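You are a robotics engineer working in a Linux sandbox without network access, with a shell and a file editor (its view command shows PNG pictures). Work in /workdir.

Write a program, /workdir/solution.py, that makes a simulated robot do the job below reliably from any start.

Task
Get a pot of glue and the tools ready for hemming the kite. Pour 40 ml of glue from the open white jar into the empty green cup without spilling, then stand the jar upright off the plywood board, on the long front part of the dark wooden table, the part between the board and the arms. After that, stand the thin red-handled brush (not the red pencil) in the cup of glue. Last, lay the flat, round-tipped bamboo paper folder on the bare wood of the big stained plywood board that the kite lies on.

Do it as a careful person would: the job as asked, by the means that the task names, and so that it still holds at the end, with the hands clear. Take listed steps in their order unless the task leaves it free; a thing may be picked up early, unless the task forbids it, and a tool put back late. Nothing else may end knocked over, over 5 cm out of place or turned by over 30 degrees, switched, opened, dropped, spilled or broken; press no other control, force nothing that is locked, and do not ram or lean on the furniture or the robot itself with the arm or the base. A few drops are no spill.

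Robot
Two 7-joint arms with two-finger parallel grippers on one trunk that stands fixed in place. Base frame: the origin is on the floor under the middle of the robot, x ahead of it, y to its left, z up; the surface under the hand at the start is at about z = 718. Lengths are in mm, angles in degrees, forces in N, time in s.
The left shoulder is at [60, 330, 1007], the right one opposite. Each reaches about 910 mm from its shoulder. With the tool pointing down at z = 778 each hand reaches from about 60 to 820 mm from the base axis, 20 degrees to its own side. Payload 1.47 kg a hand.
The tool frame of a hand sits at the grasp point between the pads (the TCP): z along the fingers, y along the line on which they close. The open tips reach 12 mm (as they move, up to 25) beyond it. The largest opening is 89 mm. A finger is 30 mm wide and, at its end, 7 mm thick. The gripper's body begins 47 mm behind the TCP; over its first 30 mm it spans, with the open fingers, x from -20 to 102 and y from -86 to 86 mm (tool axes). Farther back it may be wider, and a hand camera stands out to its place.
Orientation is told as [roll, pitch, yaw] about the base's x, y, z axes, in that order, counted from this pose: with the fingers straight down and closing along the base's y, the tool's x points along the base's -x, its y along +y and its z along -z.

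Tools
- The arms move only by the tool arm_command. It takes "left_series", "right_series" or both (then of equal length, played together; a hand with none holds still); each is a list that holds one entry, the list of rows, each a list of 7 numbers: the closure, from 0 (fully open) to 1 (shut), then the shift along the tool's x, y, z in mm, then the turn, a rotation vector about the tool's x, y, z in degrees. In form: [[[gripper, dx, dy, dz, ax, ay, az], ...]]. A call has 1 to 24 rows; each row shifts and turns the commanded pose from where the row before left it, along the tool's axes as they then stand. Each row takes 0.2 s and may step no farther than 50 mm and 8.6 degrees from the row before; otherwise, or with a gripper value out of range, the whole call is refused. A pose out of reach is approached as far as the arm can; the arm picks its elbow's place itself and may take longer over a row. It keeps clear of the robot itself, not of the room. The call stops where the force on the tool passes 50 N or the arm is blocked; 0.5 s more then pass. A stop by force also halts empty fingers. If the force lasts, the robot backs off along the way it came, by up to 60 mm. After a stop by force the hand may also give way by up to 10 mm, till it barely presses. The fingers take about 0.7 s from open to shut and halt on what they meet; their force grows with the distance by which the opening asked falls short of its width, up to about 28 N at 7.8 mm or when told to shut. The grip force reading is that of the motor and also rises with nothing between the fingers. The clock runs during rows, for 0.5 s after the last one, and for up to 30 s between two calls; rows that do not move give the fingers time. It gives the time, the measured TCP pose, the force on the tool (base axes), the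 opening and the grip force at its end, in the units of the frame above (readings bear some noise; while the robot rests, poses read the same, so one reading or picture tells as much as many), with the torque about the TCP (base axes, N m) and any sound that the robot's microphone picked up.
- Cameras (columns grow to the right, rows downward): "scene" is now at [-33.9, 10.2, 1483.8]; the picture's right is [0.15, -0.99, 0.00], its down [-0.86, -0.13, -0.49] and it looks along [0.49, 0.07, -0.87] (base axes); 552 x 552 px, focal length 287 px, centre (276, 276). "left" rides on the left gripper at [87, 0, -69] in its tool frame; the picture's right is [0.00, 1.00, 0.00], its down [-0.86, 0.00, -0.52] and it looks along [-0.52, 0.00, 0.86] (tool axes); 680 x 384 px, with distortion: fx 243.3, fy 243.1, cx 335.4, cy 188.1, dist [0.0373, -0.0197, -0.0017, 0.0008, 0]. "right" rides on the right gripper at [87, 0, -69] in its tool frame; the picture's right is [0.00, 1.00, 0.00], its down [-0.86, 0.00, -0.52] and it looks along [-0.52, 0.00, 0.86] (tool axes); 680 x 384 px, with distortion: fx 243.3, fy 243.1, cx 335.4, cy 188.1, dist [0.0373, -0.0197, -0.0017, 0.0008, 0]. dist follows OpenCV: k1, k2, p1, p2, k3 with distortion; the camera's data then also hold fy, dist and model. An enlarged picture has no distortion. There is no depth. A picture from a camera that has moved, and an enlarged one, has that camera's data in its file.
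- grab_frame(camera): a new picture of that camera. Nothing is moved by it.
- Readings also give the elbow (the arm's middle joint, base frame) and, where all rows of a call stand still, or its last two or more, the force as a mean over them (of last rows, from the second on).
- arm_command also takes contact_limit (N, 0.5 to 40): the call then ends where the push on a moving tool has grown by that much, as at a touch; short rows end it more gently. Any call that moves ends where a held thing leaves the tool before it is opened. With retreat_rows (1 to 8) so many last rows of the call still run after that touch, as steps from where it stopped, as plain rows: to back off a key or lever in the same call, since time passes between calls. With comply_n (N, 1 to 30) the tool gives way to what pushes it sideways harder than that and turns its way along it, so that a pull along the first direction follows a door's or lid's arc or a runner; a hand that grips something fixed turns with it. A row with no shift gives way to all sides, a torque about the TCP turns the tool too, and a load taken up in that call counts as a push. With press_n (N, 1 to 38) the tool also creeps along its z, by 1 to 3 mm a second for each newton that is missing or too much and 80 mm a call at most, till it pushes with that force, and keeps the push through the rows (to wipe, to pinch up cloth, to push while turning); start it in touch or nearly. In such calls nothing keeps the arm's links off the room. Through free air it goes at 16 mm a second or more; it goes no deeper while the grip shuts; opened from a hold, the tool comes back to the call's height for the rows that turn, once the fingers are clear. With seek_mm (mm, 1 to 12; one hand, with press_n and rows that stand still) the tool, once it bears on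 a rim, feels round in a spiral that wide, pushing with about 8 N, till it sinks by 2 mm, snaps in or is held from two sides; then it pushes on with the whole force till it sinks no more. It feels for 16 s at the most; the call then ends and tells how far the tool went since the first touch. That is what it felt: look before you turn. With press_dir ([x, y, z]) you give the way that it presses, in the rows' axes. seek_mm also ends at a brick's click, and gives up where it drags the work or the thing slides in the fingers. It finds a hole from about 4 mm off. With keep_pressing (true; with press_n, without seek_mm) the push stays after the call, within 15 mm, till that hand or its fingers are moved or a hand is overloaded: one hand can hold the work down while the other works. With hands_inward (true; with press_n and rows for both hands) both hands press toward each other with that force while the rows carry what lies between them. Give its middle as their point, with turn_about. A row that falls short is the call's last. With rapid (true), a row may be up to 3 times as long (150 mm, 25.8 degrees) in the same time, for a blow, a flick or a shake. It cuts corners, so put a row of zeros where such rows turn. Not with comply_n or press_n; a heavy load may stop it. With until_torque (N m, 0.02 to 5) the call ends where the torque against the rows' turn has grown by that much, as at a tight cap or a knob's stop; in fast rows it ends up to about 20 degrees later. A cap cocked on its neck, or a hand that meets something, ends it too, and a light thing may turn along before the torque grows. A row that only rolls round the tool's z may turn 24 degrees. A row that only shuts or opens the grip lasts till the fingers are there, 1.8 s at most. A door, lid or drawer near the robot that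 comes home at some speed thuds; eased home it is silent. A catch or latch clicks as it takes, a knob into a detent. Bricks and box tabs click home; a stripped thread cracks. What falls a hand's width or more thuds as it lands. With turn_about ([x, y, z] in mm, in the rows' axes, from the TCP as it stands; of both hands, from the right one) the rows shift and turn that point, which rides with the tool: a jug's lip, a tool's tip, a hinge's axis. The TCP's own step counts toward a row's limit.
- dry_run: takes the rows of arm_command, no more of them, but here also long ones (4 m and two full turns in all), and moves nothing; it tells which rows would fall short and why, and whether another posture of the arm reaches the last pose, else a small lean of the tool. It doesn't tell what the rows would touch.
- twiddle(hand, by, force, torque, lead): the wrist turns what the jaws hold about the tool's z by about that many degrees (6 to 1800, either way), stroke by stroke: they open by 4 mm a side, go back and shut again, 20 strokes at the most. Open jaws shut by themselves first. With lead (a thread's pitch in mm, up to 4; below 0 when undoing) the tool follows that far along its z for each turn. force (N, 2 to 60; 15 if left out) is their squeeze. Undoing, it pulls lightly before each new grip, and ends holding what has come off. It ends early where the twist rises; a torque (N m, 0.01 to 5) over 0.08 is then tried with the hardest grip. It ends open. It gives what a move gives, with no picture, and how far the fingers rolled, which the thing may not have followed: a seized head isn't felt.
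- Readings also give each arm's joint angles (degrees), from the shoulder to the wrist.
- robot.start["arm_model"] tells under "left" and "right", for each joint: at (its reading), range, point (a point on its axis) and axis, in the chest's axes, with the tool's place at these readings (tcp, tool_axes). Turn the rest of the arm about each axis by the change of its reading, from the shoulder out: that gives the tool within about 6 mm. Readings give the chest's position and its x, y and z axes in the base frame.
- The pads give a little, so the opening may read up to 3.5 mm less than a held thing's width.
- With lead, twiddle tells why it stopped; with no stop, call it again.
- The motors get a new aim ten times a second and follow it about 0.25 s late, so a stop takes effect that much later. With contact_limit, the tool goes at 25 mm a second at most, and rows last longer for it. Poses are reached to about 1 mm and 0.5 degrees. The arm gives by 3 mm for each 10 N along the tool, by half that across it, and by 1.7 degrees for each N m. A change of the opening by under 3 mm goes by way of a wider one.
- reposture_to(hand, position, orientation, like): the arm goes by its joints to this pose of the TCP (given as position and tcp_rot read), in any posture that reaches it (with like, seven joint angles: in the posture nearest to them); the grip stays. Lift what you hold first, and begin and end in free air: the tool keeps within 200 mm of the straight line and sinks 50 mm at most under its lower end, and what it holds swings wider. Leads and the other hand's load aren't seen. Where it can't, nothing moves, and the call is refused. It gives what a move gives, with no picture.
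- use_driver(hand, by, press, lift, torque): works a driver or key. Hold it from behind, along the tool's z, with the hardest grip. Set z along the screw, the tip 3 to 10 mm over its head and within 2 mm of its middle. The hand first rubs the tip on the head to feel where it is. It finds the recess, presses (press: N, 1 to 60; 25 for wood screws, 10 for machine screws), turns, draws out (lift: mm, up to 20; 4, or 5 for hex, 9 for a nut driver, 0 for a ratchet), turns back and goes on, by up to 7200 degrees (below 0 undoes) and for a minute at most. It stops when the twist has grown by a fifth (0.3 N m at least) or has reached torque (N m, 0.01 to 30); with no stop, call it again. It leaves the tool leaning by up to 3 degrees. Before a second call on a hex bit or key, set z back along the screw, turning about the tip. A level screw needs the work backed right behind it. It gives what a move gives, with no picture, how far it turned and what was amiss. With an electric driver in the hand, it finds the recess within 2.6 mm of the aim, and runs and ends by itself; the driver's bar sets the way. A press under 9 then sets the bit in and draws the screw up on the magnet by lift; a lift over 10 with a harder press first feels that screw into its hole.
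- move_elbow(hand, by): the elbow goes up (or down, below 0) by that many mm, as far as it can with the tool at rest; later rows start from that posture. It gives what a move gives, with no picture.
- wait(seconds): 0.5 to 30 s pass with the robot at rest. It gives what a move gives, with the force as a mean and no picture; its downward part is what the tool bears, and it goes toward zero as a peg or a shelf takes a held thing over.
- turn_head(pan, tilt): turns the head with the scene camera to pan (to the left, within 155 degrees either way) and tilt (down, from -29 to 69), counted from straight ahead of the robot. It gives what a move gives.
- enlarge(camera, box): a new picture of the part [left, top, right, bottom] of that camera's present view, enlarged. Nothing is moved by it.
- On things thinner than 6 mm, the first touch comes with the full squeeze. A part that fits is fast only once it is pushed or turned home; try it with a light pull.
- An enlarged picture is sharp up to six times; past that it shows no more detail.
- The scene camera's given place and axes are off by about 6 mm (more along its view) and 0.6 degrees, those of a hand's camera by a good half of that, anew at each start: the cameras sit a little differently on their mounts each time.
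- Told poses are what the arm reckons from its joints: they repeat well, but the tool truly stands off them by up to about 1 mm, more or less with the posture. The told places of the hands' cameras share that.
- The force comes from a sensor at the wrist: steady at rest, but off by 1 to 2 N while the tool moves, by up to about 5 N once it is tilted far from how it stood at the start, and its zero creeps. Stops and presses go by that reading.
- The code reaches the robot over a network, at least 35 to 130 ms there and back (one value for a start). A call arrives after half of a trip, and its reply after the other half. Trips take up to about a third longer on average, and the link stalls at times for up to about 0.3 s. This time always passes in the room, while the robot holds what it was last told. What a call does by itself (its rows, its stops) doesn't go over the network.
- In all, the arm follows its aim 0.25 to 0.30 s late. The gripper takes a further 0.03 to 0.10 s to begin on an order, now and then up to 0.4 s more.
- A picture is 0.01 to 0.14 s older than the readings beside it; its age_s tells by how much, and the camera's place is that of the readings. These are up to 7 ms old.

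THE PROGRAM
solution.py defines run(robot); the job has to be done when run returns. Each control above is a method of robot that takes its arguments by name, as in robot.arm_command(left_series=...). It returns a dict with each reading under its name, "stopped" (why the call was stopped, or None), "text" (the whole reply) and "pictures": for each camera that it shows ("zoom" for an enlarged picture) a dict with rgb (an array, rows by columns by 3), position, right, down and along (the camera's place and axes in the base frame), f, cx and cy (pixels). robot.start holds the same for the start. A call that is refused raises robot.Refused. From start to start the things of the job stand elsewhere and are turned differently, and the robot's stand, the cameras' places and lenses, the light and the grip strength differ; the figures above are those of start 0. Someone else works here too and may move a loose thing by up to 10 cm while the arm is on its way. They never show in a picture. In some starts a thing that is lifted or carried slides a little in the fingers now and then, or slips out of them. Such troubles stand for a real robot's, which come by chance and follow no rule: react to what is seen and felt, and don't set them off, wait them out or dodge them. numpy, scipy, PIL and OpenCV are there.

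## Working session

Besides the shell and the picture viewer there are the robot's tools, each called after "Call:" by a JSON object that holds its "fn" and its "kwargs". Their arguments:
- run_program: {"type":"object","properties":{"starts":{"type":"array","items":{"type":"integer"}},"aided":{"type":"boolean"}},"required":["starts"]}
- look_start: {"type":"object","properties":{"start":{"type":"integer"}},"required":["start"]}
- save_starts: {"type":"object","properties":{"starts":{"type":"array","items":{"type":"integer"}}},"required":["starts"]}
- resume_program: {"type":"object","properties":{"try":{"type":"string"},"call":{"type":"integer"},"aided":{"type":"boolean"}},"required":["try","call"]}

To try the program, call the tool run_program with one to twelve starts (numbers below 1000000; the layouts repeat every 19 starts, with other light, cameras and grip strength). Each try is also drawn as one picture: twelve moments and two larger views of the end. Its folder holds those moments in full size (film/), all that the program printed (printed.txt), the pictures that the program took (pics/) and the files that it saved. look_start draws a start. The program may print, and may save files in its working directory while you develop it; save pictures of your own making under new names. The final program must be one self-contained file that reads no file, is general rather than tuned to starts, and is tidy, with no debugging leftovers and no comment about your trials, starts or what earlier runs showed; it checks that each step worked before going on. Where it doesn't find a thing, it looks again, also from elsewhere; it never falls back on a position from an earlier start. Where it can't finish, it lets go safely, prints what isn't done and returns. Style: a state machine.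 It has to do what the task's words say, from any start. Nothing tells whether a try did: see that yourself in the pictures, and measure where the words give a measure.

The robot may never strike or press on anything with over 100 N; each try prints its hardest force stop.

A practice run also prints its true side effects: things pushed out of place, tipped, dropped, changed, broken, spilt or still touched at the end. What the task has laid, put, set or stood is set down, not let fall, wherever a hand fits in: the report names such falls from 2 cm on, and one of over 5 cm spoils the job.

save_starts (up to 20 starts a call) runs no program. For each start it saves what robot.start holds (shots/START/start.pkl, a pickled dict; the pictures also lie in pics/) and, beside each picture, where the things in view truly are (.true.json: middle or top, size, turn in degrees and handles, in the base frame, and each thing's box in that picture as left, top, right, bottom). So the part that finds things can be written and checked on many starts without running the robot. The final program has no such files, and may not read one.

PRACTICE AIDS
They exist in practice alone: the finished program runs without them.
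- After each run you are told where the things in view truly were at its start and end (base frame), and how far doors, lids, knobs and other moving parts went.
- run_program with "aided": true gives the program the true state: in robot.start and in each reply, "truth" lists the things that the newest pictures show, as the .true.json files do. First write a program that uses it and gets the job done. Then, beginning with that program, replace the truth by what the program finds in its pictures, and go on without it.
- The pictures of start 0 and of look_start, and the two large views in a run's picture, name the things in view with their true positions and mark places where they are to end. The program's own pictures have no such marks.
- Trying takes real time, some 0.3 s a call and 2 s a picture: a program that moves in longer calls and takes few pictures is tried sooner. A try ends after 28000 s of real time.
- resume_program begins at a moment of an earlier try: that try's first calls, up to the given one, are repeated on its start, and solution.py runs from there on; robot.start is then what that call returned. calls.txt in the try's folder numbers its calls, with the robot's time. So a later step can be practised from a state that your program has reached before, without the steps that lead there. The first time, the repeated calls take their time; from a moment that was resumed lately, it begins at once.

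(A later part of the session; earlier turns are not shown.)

```bash
cd /workdir; ls; ls dev dev/src; cat dev/mk.sh; wc -l dev/src/*
```

```text
dev
pics
runs
shots
solution.py
start0
dev:
base.py
c10.py
c6.py
c7.py
c9.py
crop.py
cupfit.py
d1.py
data.py
drips.py
drops2.py
drops3.py
e1.py
e2.py
e3.py
e4a.py
e5.py
e6.py
ed.py
ev.py
ev2.py
ev3.py
f1.py
f2.py
f3.py
g1.py
h1.py
h2.py
h3.py
j1.py
j2.py
j3.py
j4.py
j5.py
j6.py
j7.py
j8.py
j9.py
jar_samples.pkl
k2.py
kin.py
lv.py
meas.py
mk.sh
mont.py
p1.py
p2.py
p3.py
p4.py
p5.py
p6.py
pic.py
s1.py
s2.py
s3.py
s4.py
s5.py
s6.py
s7.py
s8.py
src
src_v1
src_v2
src_v3
src_v4
src_v5
src_v6
t1.py
t2.py
t3.py
t4.py
t5.py
t6.py
t7.py
t8.py
tags.py
tidy.py
u1.py
u2.py
u3.py
w1.py
w2.py
w3.py

dev/src:
a_head.py
b_see.py
c_arm.py
d_plan.py
e_job.py
z_aided0.py
z_exp1.py
z_exp2.py
z_exp3.py
z_exp4.py
z_exp5.py
z_exp6.py
z_exp7.py
z_exp8.py
z_fault.py
z_log.py
#!/bin/bash
cd /workdir/dev/src; F="a_head.py b_see.py c_arm.py d_plan.py e_job.py"; for x in "$@"; do F="$F $x.py"; done
python3 - $F <<'PY'
import sys
parts=[open(f).read().strip('\n') for f in sys.argv[1:]]
open('/workdir/solution.py','w').write('\n\n\n'.join(parts)+'\n')
PY
python3 -m py_compile /workdir/solution.py && wc -l /workdir/solution.py; rm -rf /workdir/__pycache__
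  200 dev/src/a_head.py
  427 dev/src/b_see.py
  298 dev/src/c_arm.py
  198 dev/src/d_plan.py
  563 dev/src/e_job.py
   70 dev/src/z_aided0.py
   40 dev/src/z_exp1.py
   67 dev/src/z_exp2.py
   30 dev/src/z_exp3.py
   54 dev/src/z_exp4.py
   30 dev/src/z_exp5.py
   34 dev/src/z_exp6.py
   42 dev/src/z_exp7.py
   30 dev/src/z_exp8.py
   57 dev/src/z_fault.py
   77 dev/src/z_log.py
 2217 total
```

```bash
cd /workdir; cat dev/src/a_head* ; cat dev/src/b_see* | head -520
```

```text
"""Pour 40 ml of glue into the cup, put the jar down, stand the brush in the cup, lay the folder on the board.

The head camera finds the things and the hand cameras confirm them from close by.  The glue is dosed
by the jar's tilt and checked by its level in the cup.  Lengths are in mm, angles in degrees.
"""
import math
from collections import Counter, namedtuple
from enum import Enum, auto
from functools import cache, cached_property, partial
from itertools import islice, product

import cv2
import numpy as np
from scipy import ndimage
from scipy.optimize import least_squares
from scipy.spatial.transform import Rotation

TABLE_Z = 718.0
BOARD_Z = 720.0
FRONT_PART = 555.0
GAP_X, GAP_END_Y = 588.0, -30.0

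JAR_HEIGHT = 92.0
JAR_RADIUS = 33.5
JAR_MOUTH = 28.3
JAR_BORE = 23.7
JAR_GRIP_HEIGHT = 37.0
JAR_GRIP_DIP = 22.0

CUP_HEIGHT = 85.0
CUP_RIM = 38.3
CUP_FLOOR = 4.5
CUP_BORE_FLOOR = 29.8
CUP_BORE_TOP = 36.8

BRUSH_LENGTH = 173.0
BRUSH_HANDLE = 137.0
BRUSH_WIDTH = 7.0
BRUSH_GRIP = 36.0
BRUSH_DEPTH = 22.5

FOLDER_LENGTH = 149.0
FOLDER_WIDTH = 22.0

GLUE_ML = 40.0
DRY_TILT, FIRST_TILT, DOSE_TILT, LAST_TILT = 62.0, 78.5, 93.2, 106.0
ML_PER_DEGREE, MOST_ML_PER_LOOK = 2.5, 8.0
SECONDS_TO_FLOW, SECONDS_PER_TILT = 5.0, 1.55

FREE_Z = 960.0
CARRY_HEIGHT = 42.0
WORK_AREA = np.array([[195.0, -640.0, TABLE_Z], [960.0, 380.0, TABLE_Z]])

UP = np.array([0.0, 0.0, 1.0])
TOOL_DOWN = np.diag([-1.0, 1.0, -1.0])

Pose = namedtuple("Pose", "p R")
Thing = namedtuple("Thing", "at along", defaults=[None])
Hold = namedtuple("Hold", "point dip")


class Setback(Exception):
    """A step did not work out; the state machine decides what to try next."""

    tries = 1


class Lost(Setback):
    """A thing shows in no view, which uses up many of the step's tries."""

    tries = 6


class Blocked(Setback):
    """A move could not be carried out, so another route should be tried."""


class NoWay(Setback):
    """No route was found for a move."""


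class BadHold(Setback):
    """A thing sits in the fingers so that it cannot be used."""


class Refusal(Blocked):
    """The robot refused a call and moved nothing."""


# ---------------------------------------------------------------- geometry

def unit(v):
    return v / np.linalg.norm(v)


def level(heading):
    """The horizontal unit vector of a heading."""
    return np.array([math.cos(math.radians(heading)), math.sin(math.radians(heading)), 0.0])


def heading_of(v):
    return math.degrees(math.atan2(v[1], v[0]))


def wrap(angle):
    return (angle + 180.0) % 360.0 - 180.0


def at_height(point, z):
    return np.array([point[0], point[1], z])


def apart(a, b):
    """The horizontal distance of two points."""
    return math.hypot(a[0] - b[0], a[1] - b[1])


def tool_axes(heading, dip):
    """Fingers along `heading`, sunk by `dip`, closing horizontally, the camera on top."""
    ahead, s, c = level(heading), math.sin(math.radians(dip)), math.cos(math.radians(dip))
    x, z = ahead * s + UP * c, ahead * c - UP * s
    return np.column_stack([x, np.cross(z, x), z])


def facing(pose):
    """The heading that `tool_axes` would take for this pose."""
    return heading_of(np.cross(UP, pose.R[:, 1]))


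def dip_of(pose):
    return math.degrees(math.atan2(-pose.R[2, 2], pose.R[2, 0]))


def in_room(pose, points):
    """Points of the tool frame in the base frame."""
    return pose.p + np.asarray(points) @ pose.R.T


def in_tool(pose, points):
    return (np.asarray(points) - pose.p) @ pose.R


def turn_vector(R):
    return Rotation.from_matrix(R).as_rotvec()


def angle_between(Ra, Rb):
    return math.degrees(np.linalg.norm(turn_vector(Ra.T @ Rb)))


def shifted(pose, by):
    return Pose(pose.p + by, pose.R)


def backed_off(pose, distance):
    return shifted(pose, -distance * pose.R[:, 2])


def raised(pose, z):
    return Pose(at_height(pose.p, z), pose.R)


def subdivide(start, poses, step, turn):
    """The poses of a path from `start`, no two farther apart than `step` and `turn`."""
    path = []
    for goal in poses:
        spin = turn_vector(start.R.T @ goal.R)
        count = max(np.linalg.norm(goal.p - start.p) / step, math.degrees(np.linalg.norm(spin)) / turn)
        count = max(1, math.ceil(count - 0.02))
        for k in np.arange(1, count + 1) / count:
            path.append(Pose(start.p + (goal.p - start.p) * k, start.R @ Rotation.from_rotvec(spin * k).as_matrix()))
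        start = goal
    return path


def around(count):
    return np.linspace(0, 2 * math.pi, count, endpoint=False)


def circle(centre, radius, angles):
    """Points of a horizontal circle; radius and angles (radians) broadcast."""
    ring = np.stack([np.cos(angles), np.sin(angles), np.zeros_like(angles)], -1)
    return np.asarray(centre) + np.asarray(radius)[..., None] * ring


def square_around(centre, half):
    return np.array([centre - [half, half, 0], centre + [half, half, 0]])


def quarters(area):
    """Four overlapping parts of a rectangle."""
    size = area[1] - area[0]
    return [area[0] + size * [[x, y, 0], [x + 0.6, y + 0.6, 0]] for x, y in product((0, 0.4), repeat=2)]


def corners(area, height):
    """The corners of the box that stands on a rectangle of the table."""
    return np.array(list(product(area[:, 0], area[:, 1], (TABLE_Z, TABLE_Z + height))))


# ---------------------------------------------------------------- pictures

class Picture:
    """A pinhole picture that is sampled at points of the room."""

    def __init__(self, shot):
        self.rgb = np.asarray(shot["rgb"], np.float32)
        self.position = np.array(shot["position"], float)
        self.axes = np.column_stack([shot["right"], shot["down"], shot["along"]]).astype(float)
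        self.f = float(shot["f"])
        self.centre = np.array([shot["cx"], shot["cy"]], float)

    def project(self, points):
        local = (np.asarray(points) - self.position) @ self.axes
        return self.centre + self.f * local[..., :2] / np.maximum(local[..., 2:], 1.0)

    def shows(self, points):
        uv = self.project(points)
        return np.all((uv > 1) & (uv < np.array(self.rgb.shape[1::-1]) - 2), -1)

    def behind(self, point, z):
        """The point at the height z that lies in the same line of sight."""
        return self.position + (point - self.position) * (z - self.position[2]) / (point[2] - self.position[2])

    def foot(self, centre, z, height):
        """Where a thing stands on the surface z, given its height and the centre of its top as judged by its size.

        From low down the size tells the distance best, from high up the known height does.
        """
        by_size = 1 / (1 + ((self.position[2] - z - height) / 160) ** 2)
        return at_height(by_size * centre + (1 - by_size) * self.behind(centre, z + height), z)

    def sample(self, points):
        """The colours at a grid of points; outside the picture they are those of its border."""
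        uv = np.clip(self.project(points), -9, 2000).astype(np.float32)
        return cv2.remap(self.rgb, uv, None, cv2.INTER_LINEAR, borderMode=cv2.BORDER_REPLICATE)


def redness(rgb):
    """About 0.8 for the brush, 0.2 for wood, 0 for paper and glue, -0.8 for the cup."""
    return np.log((rgb[..., 0] + 4) / (rgb[..., 1] + 4))


def yellowness(rgb):
    """About 0.3 for wood and bamboo, 0 for paper, metal, the jar and the cup."""
    return np.log((rgb[..., 1] + 4) / (rgb[..., 2] + 4))


def paleness(rgb):
    return np.log(rgb[..., 2] + 8)


def greenness(rgb):
    """From 0 to 1: how much a colour is the cup's."""
    return np.clip((-0.1 - redness(rgb)) / 0.35, 0, 1) * np.clip((0.27 - abs(yellowness(rgb))) / 0.1, 0, 1)


def is_red(rgb):
    return (redness(rgb) > 0.5) & (yellowness(rgb) < 0.55) & (rgb[..., 0] > 30)


def grid(centre, along, halves, step):
    """A level rectangle of points: rows follow each other along `along`, columns to its left."""
    a, b = (np.arange(-round(half / step), round(half / step) + 1) * step for half in halves)
    return centre + a[:, None, None] * along + b[:, None] * np.cross(UP, along)


def chart(area, z, step):
    return grid(at_height(area.mean(0), z), level(0), (area[1] - area[0])[:2] / 2, step)


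def ring_mean(image, inner, outer, step):
    reach = math.ceil(outer / step)
    radius = np.hypot(*np.mgrid[-reach:reach + 1, -reach:reach + 1]) * step
    kernel = ((radius >= inner) & (radius <= outer)).astype(np.float32)
    return cv2.filter2D(image.astype(np.float32), -1, kernel / kernel.sum(), borderType=cv2.BORDER_CONSTANT)


def peak(score):
    return np.unravel_index(np.argmax(score), score.shape)


def steepest_rise(profiles, positions, blur):
    """Where each profile rises most steeply, and by how much it rises there."""
    slope = ndimage.gaussian_filter1d(profiles, blur, axis=1, order=1, mode="nearest")
    at = np.clip(slope.argmax(1), 1, len(positions) - 2)
    before, top, after = (slope[np.arange(len(slope)), at + k] for k in (-1, 0, 1))
    fraction = np.clip((after - before) / np.maximum(2 * (2 * top - before - after), 1e-9), -1, 1)
    return np.interp(at + fraction, np.arange(len(positions)), positions), top * blur * 2.5


def fit_circle(picture, channel, least, centre, radius, reaches):
    """Fit a level circle to the edge where the channel rises outward; give its centre and the share seen.

    The circle's distance from the camera follows from its size in the picture.
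    """
    angles = around(90)
    outward = circle(np.zeros(3), 1.0, angles)
    share, expected = 0.0, centre[2]
    for reach in reaches:
        distance = np.linalg.norm(centre - picture.position)
        radii = radius + np.linspace(-reach, reach, 41)
        points = centre + radii[:, None] * outward[:, None]
        blur = max(0.5, distance / picture.f) * 20 / reach
        edge, rise = steepest_rise(channel(picture.sample(points)), radii, min(blur, 8))
        good = (rise > least) & (abs(edge - radius) < 0.9 * reach) & picture.shows(points).all(1)
        if good.sum() < 20:
            return centre, 0.0
        found = (edge[:, None] * outward)[good, :2]

        def misfit(v):
            return np.linalg.norm(found - v[:2], axis=1) - radius - v[2]

        shift = least_squares(misfit, np.zeros(3), loss="cauchy", f_scale=0.12 * reach).x
        share = np.sum(abs(misfit(shift)) < 1.3) / len(angles)
        centre = picture.position + (centre + [*shift[:2], 0] - picture.position) * radius / (radius + shift[2])
    return centre, share * (abs(centre[2] - expected) < max(20.0, 0.15 * (picture.position[2] - expected)))


# ---------------------------------------------------------------- the things

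def find_rim(picture, near):
    rim, share = fit_circle(picture, lambda rgb: -greenness(rgb), 0.35, near, CUP_RIM, (9, 5, 3))
    return rim if share > 0.3 else None


def find_cup(picture, area):
    """A green ring at the height of the rim; the cup's side may draw the first guess toward the camera."""
    points = chart(area, TABLE_Z + CUP_HEIGHT, 2)
    green = greenness(picture.sample(points)) * picture.shows(points)
    score = ring_mean(green, 31, 36, 2) - 0.6 * ring_mean(green, 41, 47, 2)
    guess = points[peak(score)]
    for farther in (0, 10, 20) if score.max() > 0.35 else ():
        rim = find_rim(picture, guess + farther * level(heading_of(guess - picture.position)))
        if rim is not None:
            return Thing(picture.foot(rim, TABLE_Z, CUP_HEIGHT))
    return None


def jar_likeness(picture, mouths):
    """How well a white ring around a grey hollow shows at each of the places."""
    angles = around(16)
    shape = np.vstack([circle(np.zeros(3), radius, angles) for radius in (JAR_MOUTH - 2.3, 18.0, 8.0)])
    rgb = picture.sample(mouths[:, None] + shape)
    ring, hollow = paleness(rgb[:, :16]), paleness(rgb[:, 16:32])
    tint = np.maximum(abs(redness(rgb) - 0.02) - 0.09, 0) + np.maximum(abs(yellowness(rgb) - 0.06) - 0.13, 0)
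    darkness = np.maximum(np.median(ring, 1) - np.median(paleness(rgb[:, 16:]), 1) - 1.3, 0)
    return np.sort(np.clip(ring - hollow, -0.3, 0.5), 1)[:, :12].mean(1) - 5 * tint.mean(1) - darkness


def find_mouth(picture, points):
    """The middle of the jar's mouth near one of a chart's points, or None."""
    rgb = picture.sample(points)
    white = (rgb[..., 2] > 95) & (yellowness(rgb) < 0.17) & (abs(redness(rgb)) < 0.17) & picture.shows(points)
    mouths = points[ring_mean(white, 23, 29, 2) > 0.6]
    if not len(mouths):
        return None
    score = np.concatenate([jar_likeness(picture, part) for part in np.array_split(mouths, 1 + len(mouths) // 20000)])
    if score.max() < 0.1:
        return None
    mouth, share = fit_circle(picture, paleness, 0.12, mouths[score.argmax()], JAR_BORE, (5, 3))
    return mouth if share >= max(0.4, 0.1 / score.max()) else None


def find_jar(picture, area):
    """The jar by its mouth; from close by, the camera's error may make that seem higher or lower than it is."""
    top = BOARD_Z - 1 + JAR_HEIGHT
    for offset in (0, -7, 7) if picture.position[2] < top + 150 else (0,):
        mouth = find_mouth(picture, chart(area, top + offset, 2))
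        if mouth is not None:
            return Thing(picture.foot(mouth, top - JAR_HEIGHT, JAR_HEIGHT))
    return None


def ferrule_likeness(picture, end, outward):
    """How well a grey ferrule and tan bristles go on from an end of the red handle."""
    def colour(ahead, aside):
        patch = grid(end + ahead * outward + aside * np.cross(UP, outward), outward, (5, 2), 1)
        return np.median(picture.sample(patch), (0, 1))

    def standing_out(ahead):
        return min(np.abs(np.log((colour(ahead, 0) + 4) / (colour(ahead, aside) + 4))).max() for aside in (-12, 12))

    ferrule, bristles = colour(9, 0), colour(27, 0)
    grey = 0.2 - abs(yellowness(ferrule) - 0.02) - abs(redness(ferrule) - 0.02)
    tan = min(yellowness(bristles) - 0.1, redness(bristles), 0.3 - redness(bristles), paleness(bristles) - 3.8)
    return min(grey, 0.15) + min(tan, 0.05) + 0.3 * min(standing_out(9), 0.3) + 0.3 * min(standing_out(27), 0.2)


def find_brush(picture, area):
    """A thin red rod, no longer than the handle, with a ferrule and bristles at one end."""
    points = chart(area, BOARD_Z + 4, 1)
    rgb = cv2.GaussianBlur(picture.sample(points), (0, 0), 1)
    red = is_red(rgb) & picture.shows(points)
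    labels, _ = ndimage.label(cv2.dilate(red.astype(np.uint8), np.ones((7, 7), np.uint8)))
    brushes = []
    for number, box in enumerate(ndimage.find_objects(labels), 1):
        rod = points[box][red[box] & (labels[box] == number)]
        if len(rod) < 120:
            continue
        middle = rod.mean(0)
        along, across, _ = np.linalg.svd(rod - middle, full_matrices=False)[2]
        low, high = np.percentile((rod - middle) @ along, [0.3, 99.7])
        if 40 < high - low < BRUSH_HANDLE + 12 and np.std((rod - middle) @ across) < 4:
            for end, outward in ((middle + high * along, along), (middle + low * along, -along)):
                likeness = ferrule_likeness(picture, end, outward)
                if likeness > 0.05:
                    brush = Thing(end - (BRUSH_HANDLE - BRUSH_LENGTH / 2) * outward, outward)
                    brushes.append((likeness + (high - low) / 1000, brush))
    return max(brushes, key=lambda brush: brush[0])[1] if brushes else None


def best_bar(picture, area, headings, step):
    """The best match of a tan bar of the folder's size that is paler than what lies around it."""
    best, bar = -np.inf, None
    half = np.linalg.norm(area[1] - area[0]) / 2 + FOLDER_LENGTH / 2
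    for heading in headings:
        points = grid(at_height(area.mean(0), BOARD_Z + 5), level(heading), (half, half), step)
        rgb = picture.sample(points)

        def mean(image, length, width):
            return cv2.blur(image, (int(width / step) // 2 * 2 + 1, int(length / step) // 2 * 2 + 1))

        def at(image, along, aside=0):
            return np.roll(image, (-round(along / step), -round(aside / step)), (0, 1))

        pale = paleness(rgb)
        inside, line, cross = mean(pale, 24, 14), mean(pale, 24, 3), mean(pale, 5, 8)
        flank = np.minimum(inside - np.maximum(at(line, 0, 14), at(line, 0, -14)), 0.6)
        flanks = np.sort([at(flank, along) for along in (-48, -24, 0, 24, 48)], 0)
        ends = np.minimum([at(cross, way * 68) - at(cross, way * 80) for way in (-1, 1)], 0.6)
        colour = mean(rgb, 120, 12)
        leeway = np.interp(colour[..., 0], [240, 253], [0.1, 0.19])  # Glare bleaches the bamboo.
        tint = sum(np.maximum(abs(off) - leeway, 0) for off in (yellowness(colour) - 0.27, redness(colour) - 0.13))
        sharp = mean(at(line, 0, 8) + at(line, 0, -8) - at(line, 0, 14) - at(line, 0, -14), 100, 1)
        score = 0.6 * flanks[:3].mean(0) + 0.4 * ends.mean(0) + 0.05 * sharp - 5 * tint
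        within = np.all((points[..., :2] >= area[0, :2]) & (points[..., :2] <= area[1, :2]), -1)
        score[~(within & picture.shows(points))] = -np.inf
        if score.max() > best:
            best, bar = score.max(), Thing(points[peak(score)], level(heading))
    return best, bar


def find_folder(picture, area):
    _, bar = best_bar(picture, area, range(0, 180, 6), 2.8)
    if bar is None:
        return None
    score, bar = best_bar(picture, square_around(bar.at, 10), heading_of(bar.along) + np.arange(-4.5, 5, 1.5), 1)
    return bar if score > 0.42 else None


FINDERS = {"cup": find_cup, "jar": find_jar, "brush": find_brush, "folder": find_folder}


# ---------------------------------------------------------------- glue, holds and surfaces

def cup_bore(z):
    return CUP_BORE_FLOOR + (z - CUP_FLOOR) * (CUP_BORE_TOP - CUP_BORE_FLOOR) / (CUP_HEIGHT - CUP_FLOOR)


def glue_in_cup(picture, rim):
    """The millilitres in the cup, from the height at which the pale glue meets the wall; None if unclear."""
    def wall(z, angles):
        return circle(rim, cup_bore(z), angles) + (z - CUP_HEIGHT)[..., None] * UP

    angles, heights = around(90), np.arange(-4, 40, 0.25)
    darkness = -np.log(picture.sample(wall(*np.meshgrid(heights, angles)))[..., 0] + 15)
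    edge, rise = steepest_rise(darkness, heights, 4)
    found, outward = wall(edge, angles), circle(np.zeros(3), 1.0, angles)
    sight = picture.position - found
    sight /= sight[:, 2:]
    slant = cup_bore(1.0) - cup_bore(0.0) - np.sum(sight * outward, 1)
    past_rim = np.linalg.norm(found + sight * (CUP_HEIGHT - edge)[:, None] - rim, axis=1) < CUP_BORE_TOP - 2
    under_green = greenness(picture.sample(wall(edge + 35, angles)[None]))[0] > 0.3
    seen = past_rim & under_green & picture.shows(found) & (slant > 0.1)
    good = seen & (rise > 0.12) & (abs(edge - 18) < 20)
    if good.sum() < 12:
        return None

    def misfit(v):
        off = ((edge - v[0]) * slant - outward[:, :2] @ v[1:])[good] / 0.3
        return np.r_[np.sign(off) * np.sqrt(np.log1p(off ** 2)) / 3, v[1:] / 0.25]

    z = least_squares(misfit, [np.median(edge[good]), 0, 0]).x[0]
    middle = (z + CUP_FLOOR) / 2
    covered = min(1.0, 0.2 + np.mean(edge[seen] > middle))
    return max(0.0, covered * math.pi * cup_bore(middle) ** 2 * (z - CUP_FLOOR) / 1000)


def is_brush_in_cup(picture, cup):
    """Whether the red handle shows in the cup's opening."""
    points = chart(square_around(cup.at, CUP_RIM), TABLE_Z + CUP_HEIGHT, 1)
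    inside = np.linalg.norm(points[..., :2] - cup.at[:2], axis=-1) < CUP_BORE_TOP - 2
    return np.sum(is_red(picture.sample(points)) & inside) > 25


def find_held_jar(picture, pose):
    """The hold of a jar by the middle of its mouth, its axis running through the TCP; or None."""
    radii = np.array([JAR_BORE - 1.5, JAR_BORE + 1.5, JAR_MOUTH - 1.5, JAR_MOUTH + 1.5])
    rings = circle(np.zeros(3), radii[:, None], around(24)).reshape(-1, 3)

    def best(dips, asides, heights):
        options = []
        for dip in dips:
            axes = tool_axes(0, dip)
            mouths = np.array(list(product([0], asides, heights)))
            pale = paleness(picture.sample(in_room(pose, (mouths[:, None] + rings) @ axes))).reshape(-1, 4, 24)
            edges = np.clip(pale[:, 1] - pale[:, 0], -0.2, 0.4) + np.clip(pale[:, 2] - pale[:, 3], -0.2, 0.4)
            score = edges.mean(1)
            options.append((score.max(), dip, *mouths[score.argmax(), 1:]))
        return max(options)

    _, dip, aside, height = best(JAR_GRIP_DIP + np.arange(-30, 31, 2), np.linspace(-12, 12, 15), np.arange(4, 66, 2.0))
    near = np.linspace(-2, 2, 9)
    score, dip, aside, height = best(dip + near, aside + near, height + near)
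    return Hold(np.array([0, aside, height]) @ tool_axes(0, dip), dip) if score > 0.35 else None


def gap_strip(pose):
    """The strip between the finger tips along which a pinched brush runs: its x values and its points."""
    xs = np.arange(-190.0, 90.0)
    return xs, in_room(pose, [[(x, y, BRUSH_DEPTH) for y in range(-14, 15)] for x in xs])


def find_held_brush(picture, pose):
    """The hold of the brush by its tip, from where the ends of its handle show between the fingers; or None."""
    xs, strip = gap_strip(pose)
    red = (np.sum(is_red(picture.sample(strip)), 1) >= 3) & picture.shows(strip[:, 14])
    in_shadow_of_fingers = abs(xs) < 18
    total = np.cumsum(red - np.where(in_shadow_of_fingers, 0.03, 0.4))
    last = np.argmax(total - np.minimum.accumulate(total))
    first = np.argmin(total[:last + 1])
    if last - first < 70:
        return None
    eye = in_tool(pose, picture.position)
    seen = np.array([[xs[first] + 0.5, 0, BRUSH_DEPTH], [xs[last] + 0.5, 0, BRUSH_DEPTH]]) - eye

    def along(grip, dip, distances):
        return [0, 0, BRUSH_DEPTH] + np.outer(grip - np.array(distances), tool_axes(0, dip)[2])

    grip, dip = least_squares(lambda v: np.cross(along(*v, (BRUSH_HANDLE, 0)) - eye, seen)[:, 1], [BRUSH_GRIP, 0]).x
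    return Hold(along(grip, dip, [BRUSH_LENGTH])[0], dip) if 5 < grip < 58 and abs(dip) < 25 else None


def is_cup_under_brush(picture, pose):
    """Whether the cup's green shows between the fingers, beside the brush's lower part."""
    xs, strip = gap_strip(pose)
    return np.mean(greenness(picture.sample(strip[(xs > -150) & (xs < -50)])) > 0.3) > 0.03


class Surfaces:
    """Where the table and the board are bare, from a picture of the whole work area."""

    STEP = 4

    def __init__(self, picture):
        self.points = chart(WORK_AREA, TABLE_Z + 1, self.STEP)
        rgb = cv2.medianBlur(picture.sample(self.points), 3)
        red, yellow, light = redness(rgb), yellowness(rgb), rgb[..., 1]
        light = light / np.median(light[self.points[..., 0] < FRONT_PART])
        seen = picture.shows(self.points)
        tan = seen & (red > 0) & (red < 0.5) & (yellow > 0.13) & (yellow < 0.7) & (light > 1.55)
        self.table = self.mended(seen & (red > 0.05) & (red < 0.5) & (light > 0.55) & (light < 1.6))
        self.stain = seen & (red <= 0) & (light > 0.9) & ((light < 2.4) | (yellow > 0.13))
        self.board = self.mended(tan | self.stain)
        self.paper = ring_mean(seen & (light > 2.2) & (yellow < 0.17), 0, 20, self.STEP) > 0.2
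        self.black = ndimage.binary_opening(seen & (light < 0.5), np.ones((7, 7)))
        disc = (ring_mean(tan, 0, 20, self.STEP) > 0.85) & (ring_mean(self.table, 32, 44, self.STEP) > 0.75)
        discs, count = ndimage.label(disc & (self.points[..., 0] > FRONT_PART))
        self.posts = [picture.behind(self.points[discs == k + 1].mean(0), TABLE_Z + 40) for k in range(count)]

    @staticmethod
    def mended(mask):
        return ~ndimage.binary_opening(~mask, np.ones((3, 3)))

    def at(self, image, points):
        cells = (points[..., :2] - self.points[0, 0, :2]) / self.STEP
        return ndimage.map_coordinates(image.astype(float), np.moveaxis(cells, -1, 0), order=1)

    def room(self, mask, points):
        """How far the points lie inside the mask."""
        return self.at(ndimage.distance_transform_edt(np.pad(mask, 1))[1:-1, 1:-1] * self.STEP, points)

    def columns(self):
        """The trestles' posts and black things, which may stand up from the table, as upright columns."""
        black = [(x, y, 10, TABLE_Z + 45) for x, y, _ in self.points[::5, ::5][self.black[::5, ::5]]]
        return black + [(x, y, 40, top) for x, y, top in self.posts]

    def hazard(self, rod, poses):
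        """At how many of the poses a carried rod is over paper, or lies along the gap between table and board."""
        rods = np.array([in_room(pose, rod[:, :3]) for pose in poses])
        along_gap = np.clip((65 - abs(rods[..., 0] - GAP_X).max(1)) / 25, 0, 1) * (rods[..., 1].mean(1) < GAP_END_Y)
        return np.sum(along_gap + 0.7 * self.at(self.paper, rods).mean(1))

    def is_on_table(self, jar):
        return jar.at[0] < FRONT_PART and self.at(self.table, circle(jar.at, JAR_RADIUS + 16, around(36))).mean() > 0.3

    def is_on_board(self, folder):
        frame = grid(folder.at, folder.along, (FOLDER_LENGTH / 2 + 8, FOLDER_WIDTH / 2 + 10), 3)
        return self.at(self.board, np.vstack([frame[0], frame[-1], frame[:, 0], frame[:, -1]])).mean() > 0.95

    def places_for_jar(self, cup, folder, side):
        """Bare places on the table's front part, beyond the cup and away from the folder; the best first."""
        def cost(place):
            crowding = max(0, 170 - apart(place, cup.at)) + (max(0, 215 - apart(place, folder.at)) if folder else 0)
            return apart(place, cup.at + [-130, -170 * side, 0]) + 5 * crowding

        places = self.points[::8, ::8].reshape(-1, 3) - UP
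        free = (self.room(self.table, places) > 65) & (places[:, 0] < FRONT_PART - 65)
        return sorted(places[free], key=cost)[:50]

    @cached_property
    def places_on_board(self):
        """Places on the board's bare wood, well away from its edges and from what lies on it; the best first."""
        middles, options = self.points[::5, ::5].reshape(-1, 3), []
        for heading in range(0, 180, 30):
            bars = middles[:, None] + np.linspace(-0.5, 0.5, 11)[:, None] * FOLDER_LENGTH * level(heading)
            room = self.room(self.board, bars).min(1)
            stained = np.clip(35 - self.room(~self.stain, bars), 0, 25).mean(1)
            score = np.minimum(room, 55) - 2 * stained - 0.2 * np.maximum(bars[..., 0].max(1) - 740, 0)
            for i in np.flatnonzero(room > 28):
                options.append((score[i], Thing(at_height(middles[i], BOARD_Z), level(heading))))
        places = []
        for _, place in sorted(options, key=lambda option: -option[0]):
            if all(apart(place.at, other.at) > 35 or place.along @ other.along < 0.99 for other in places):
                places.append(place)
        return places[:16]
```

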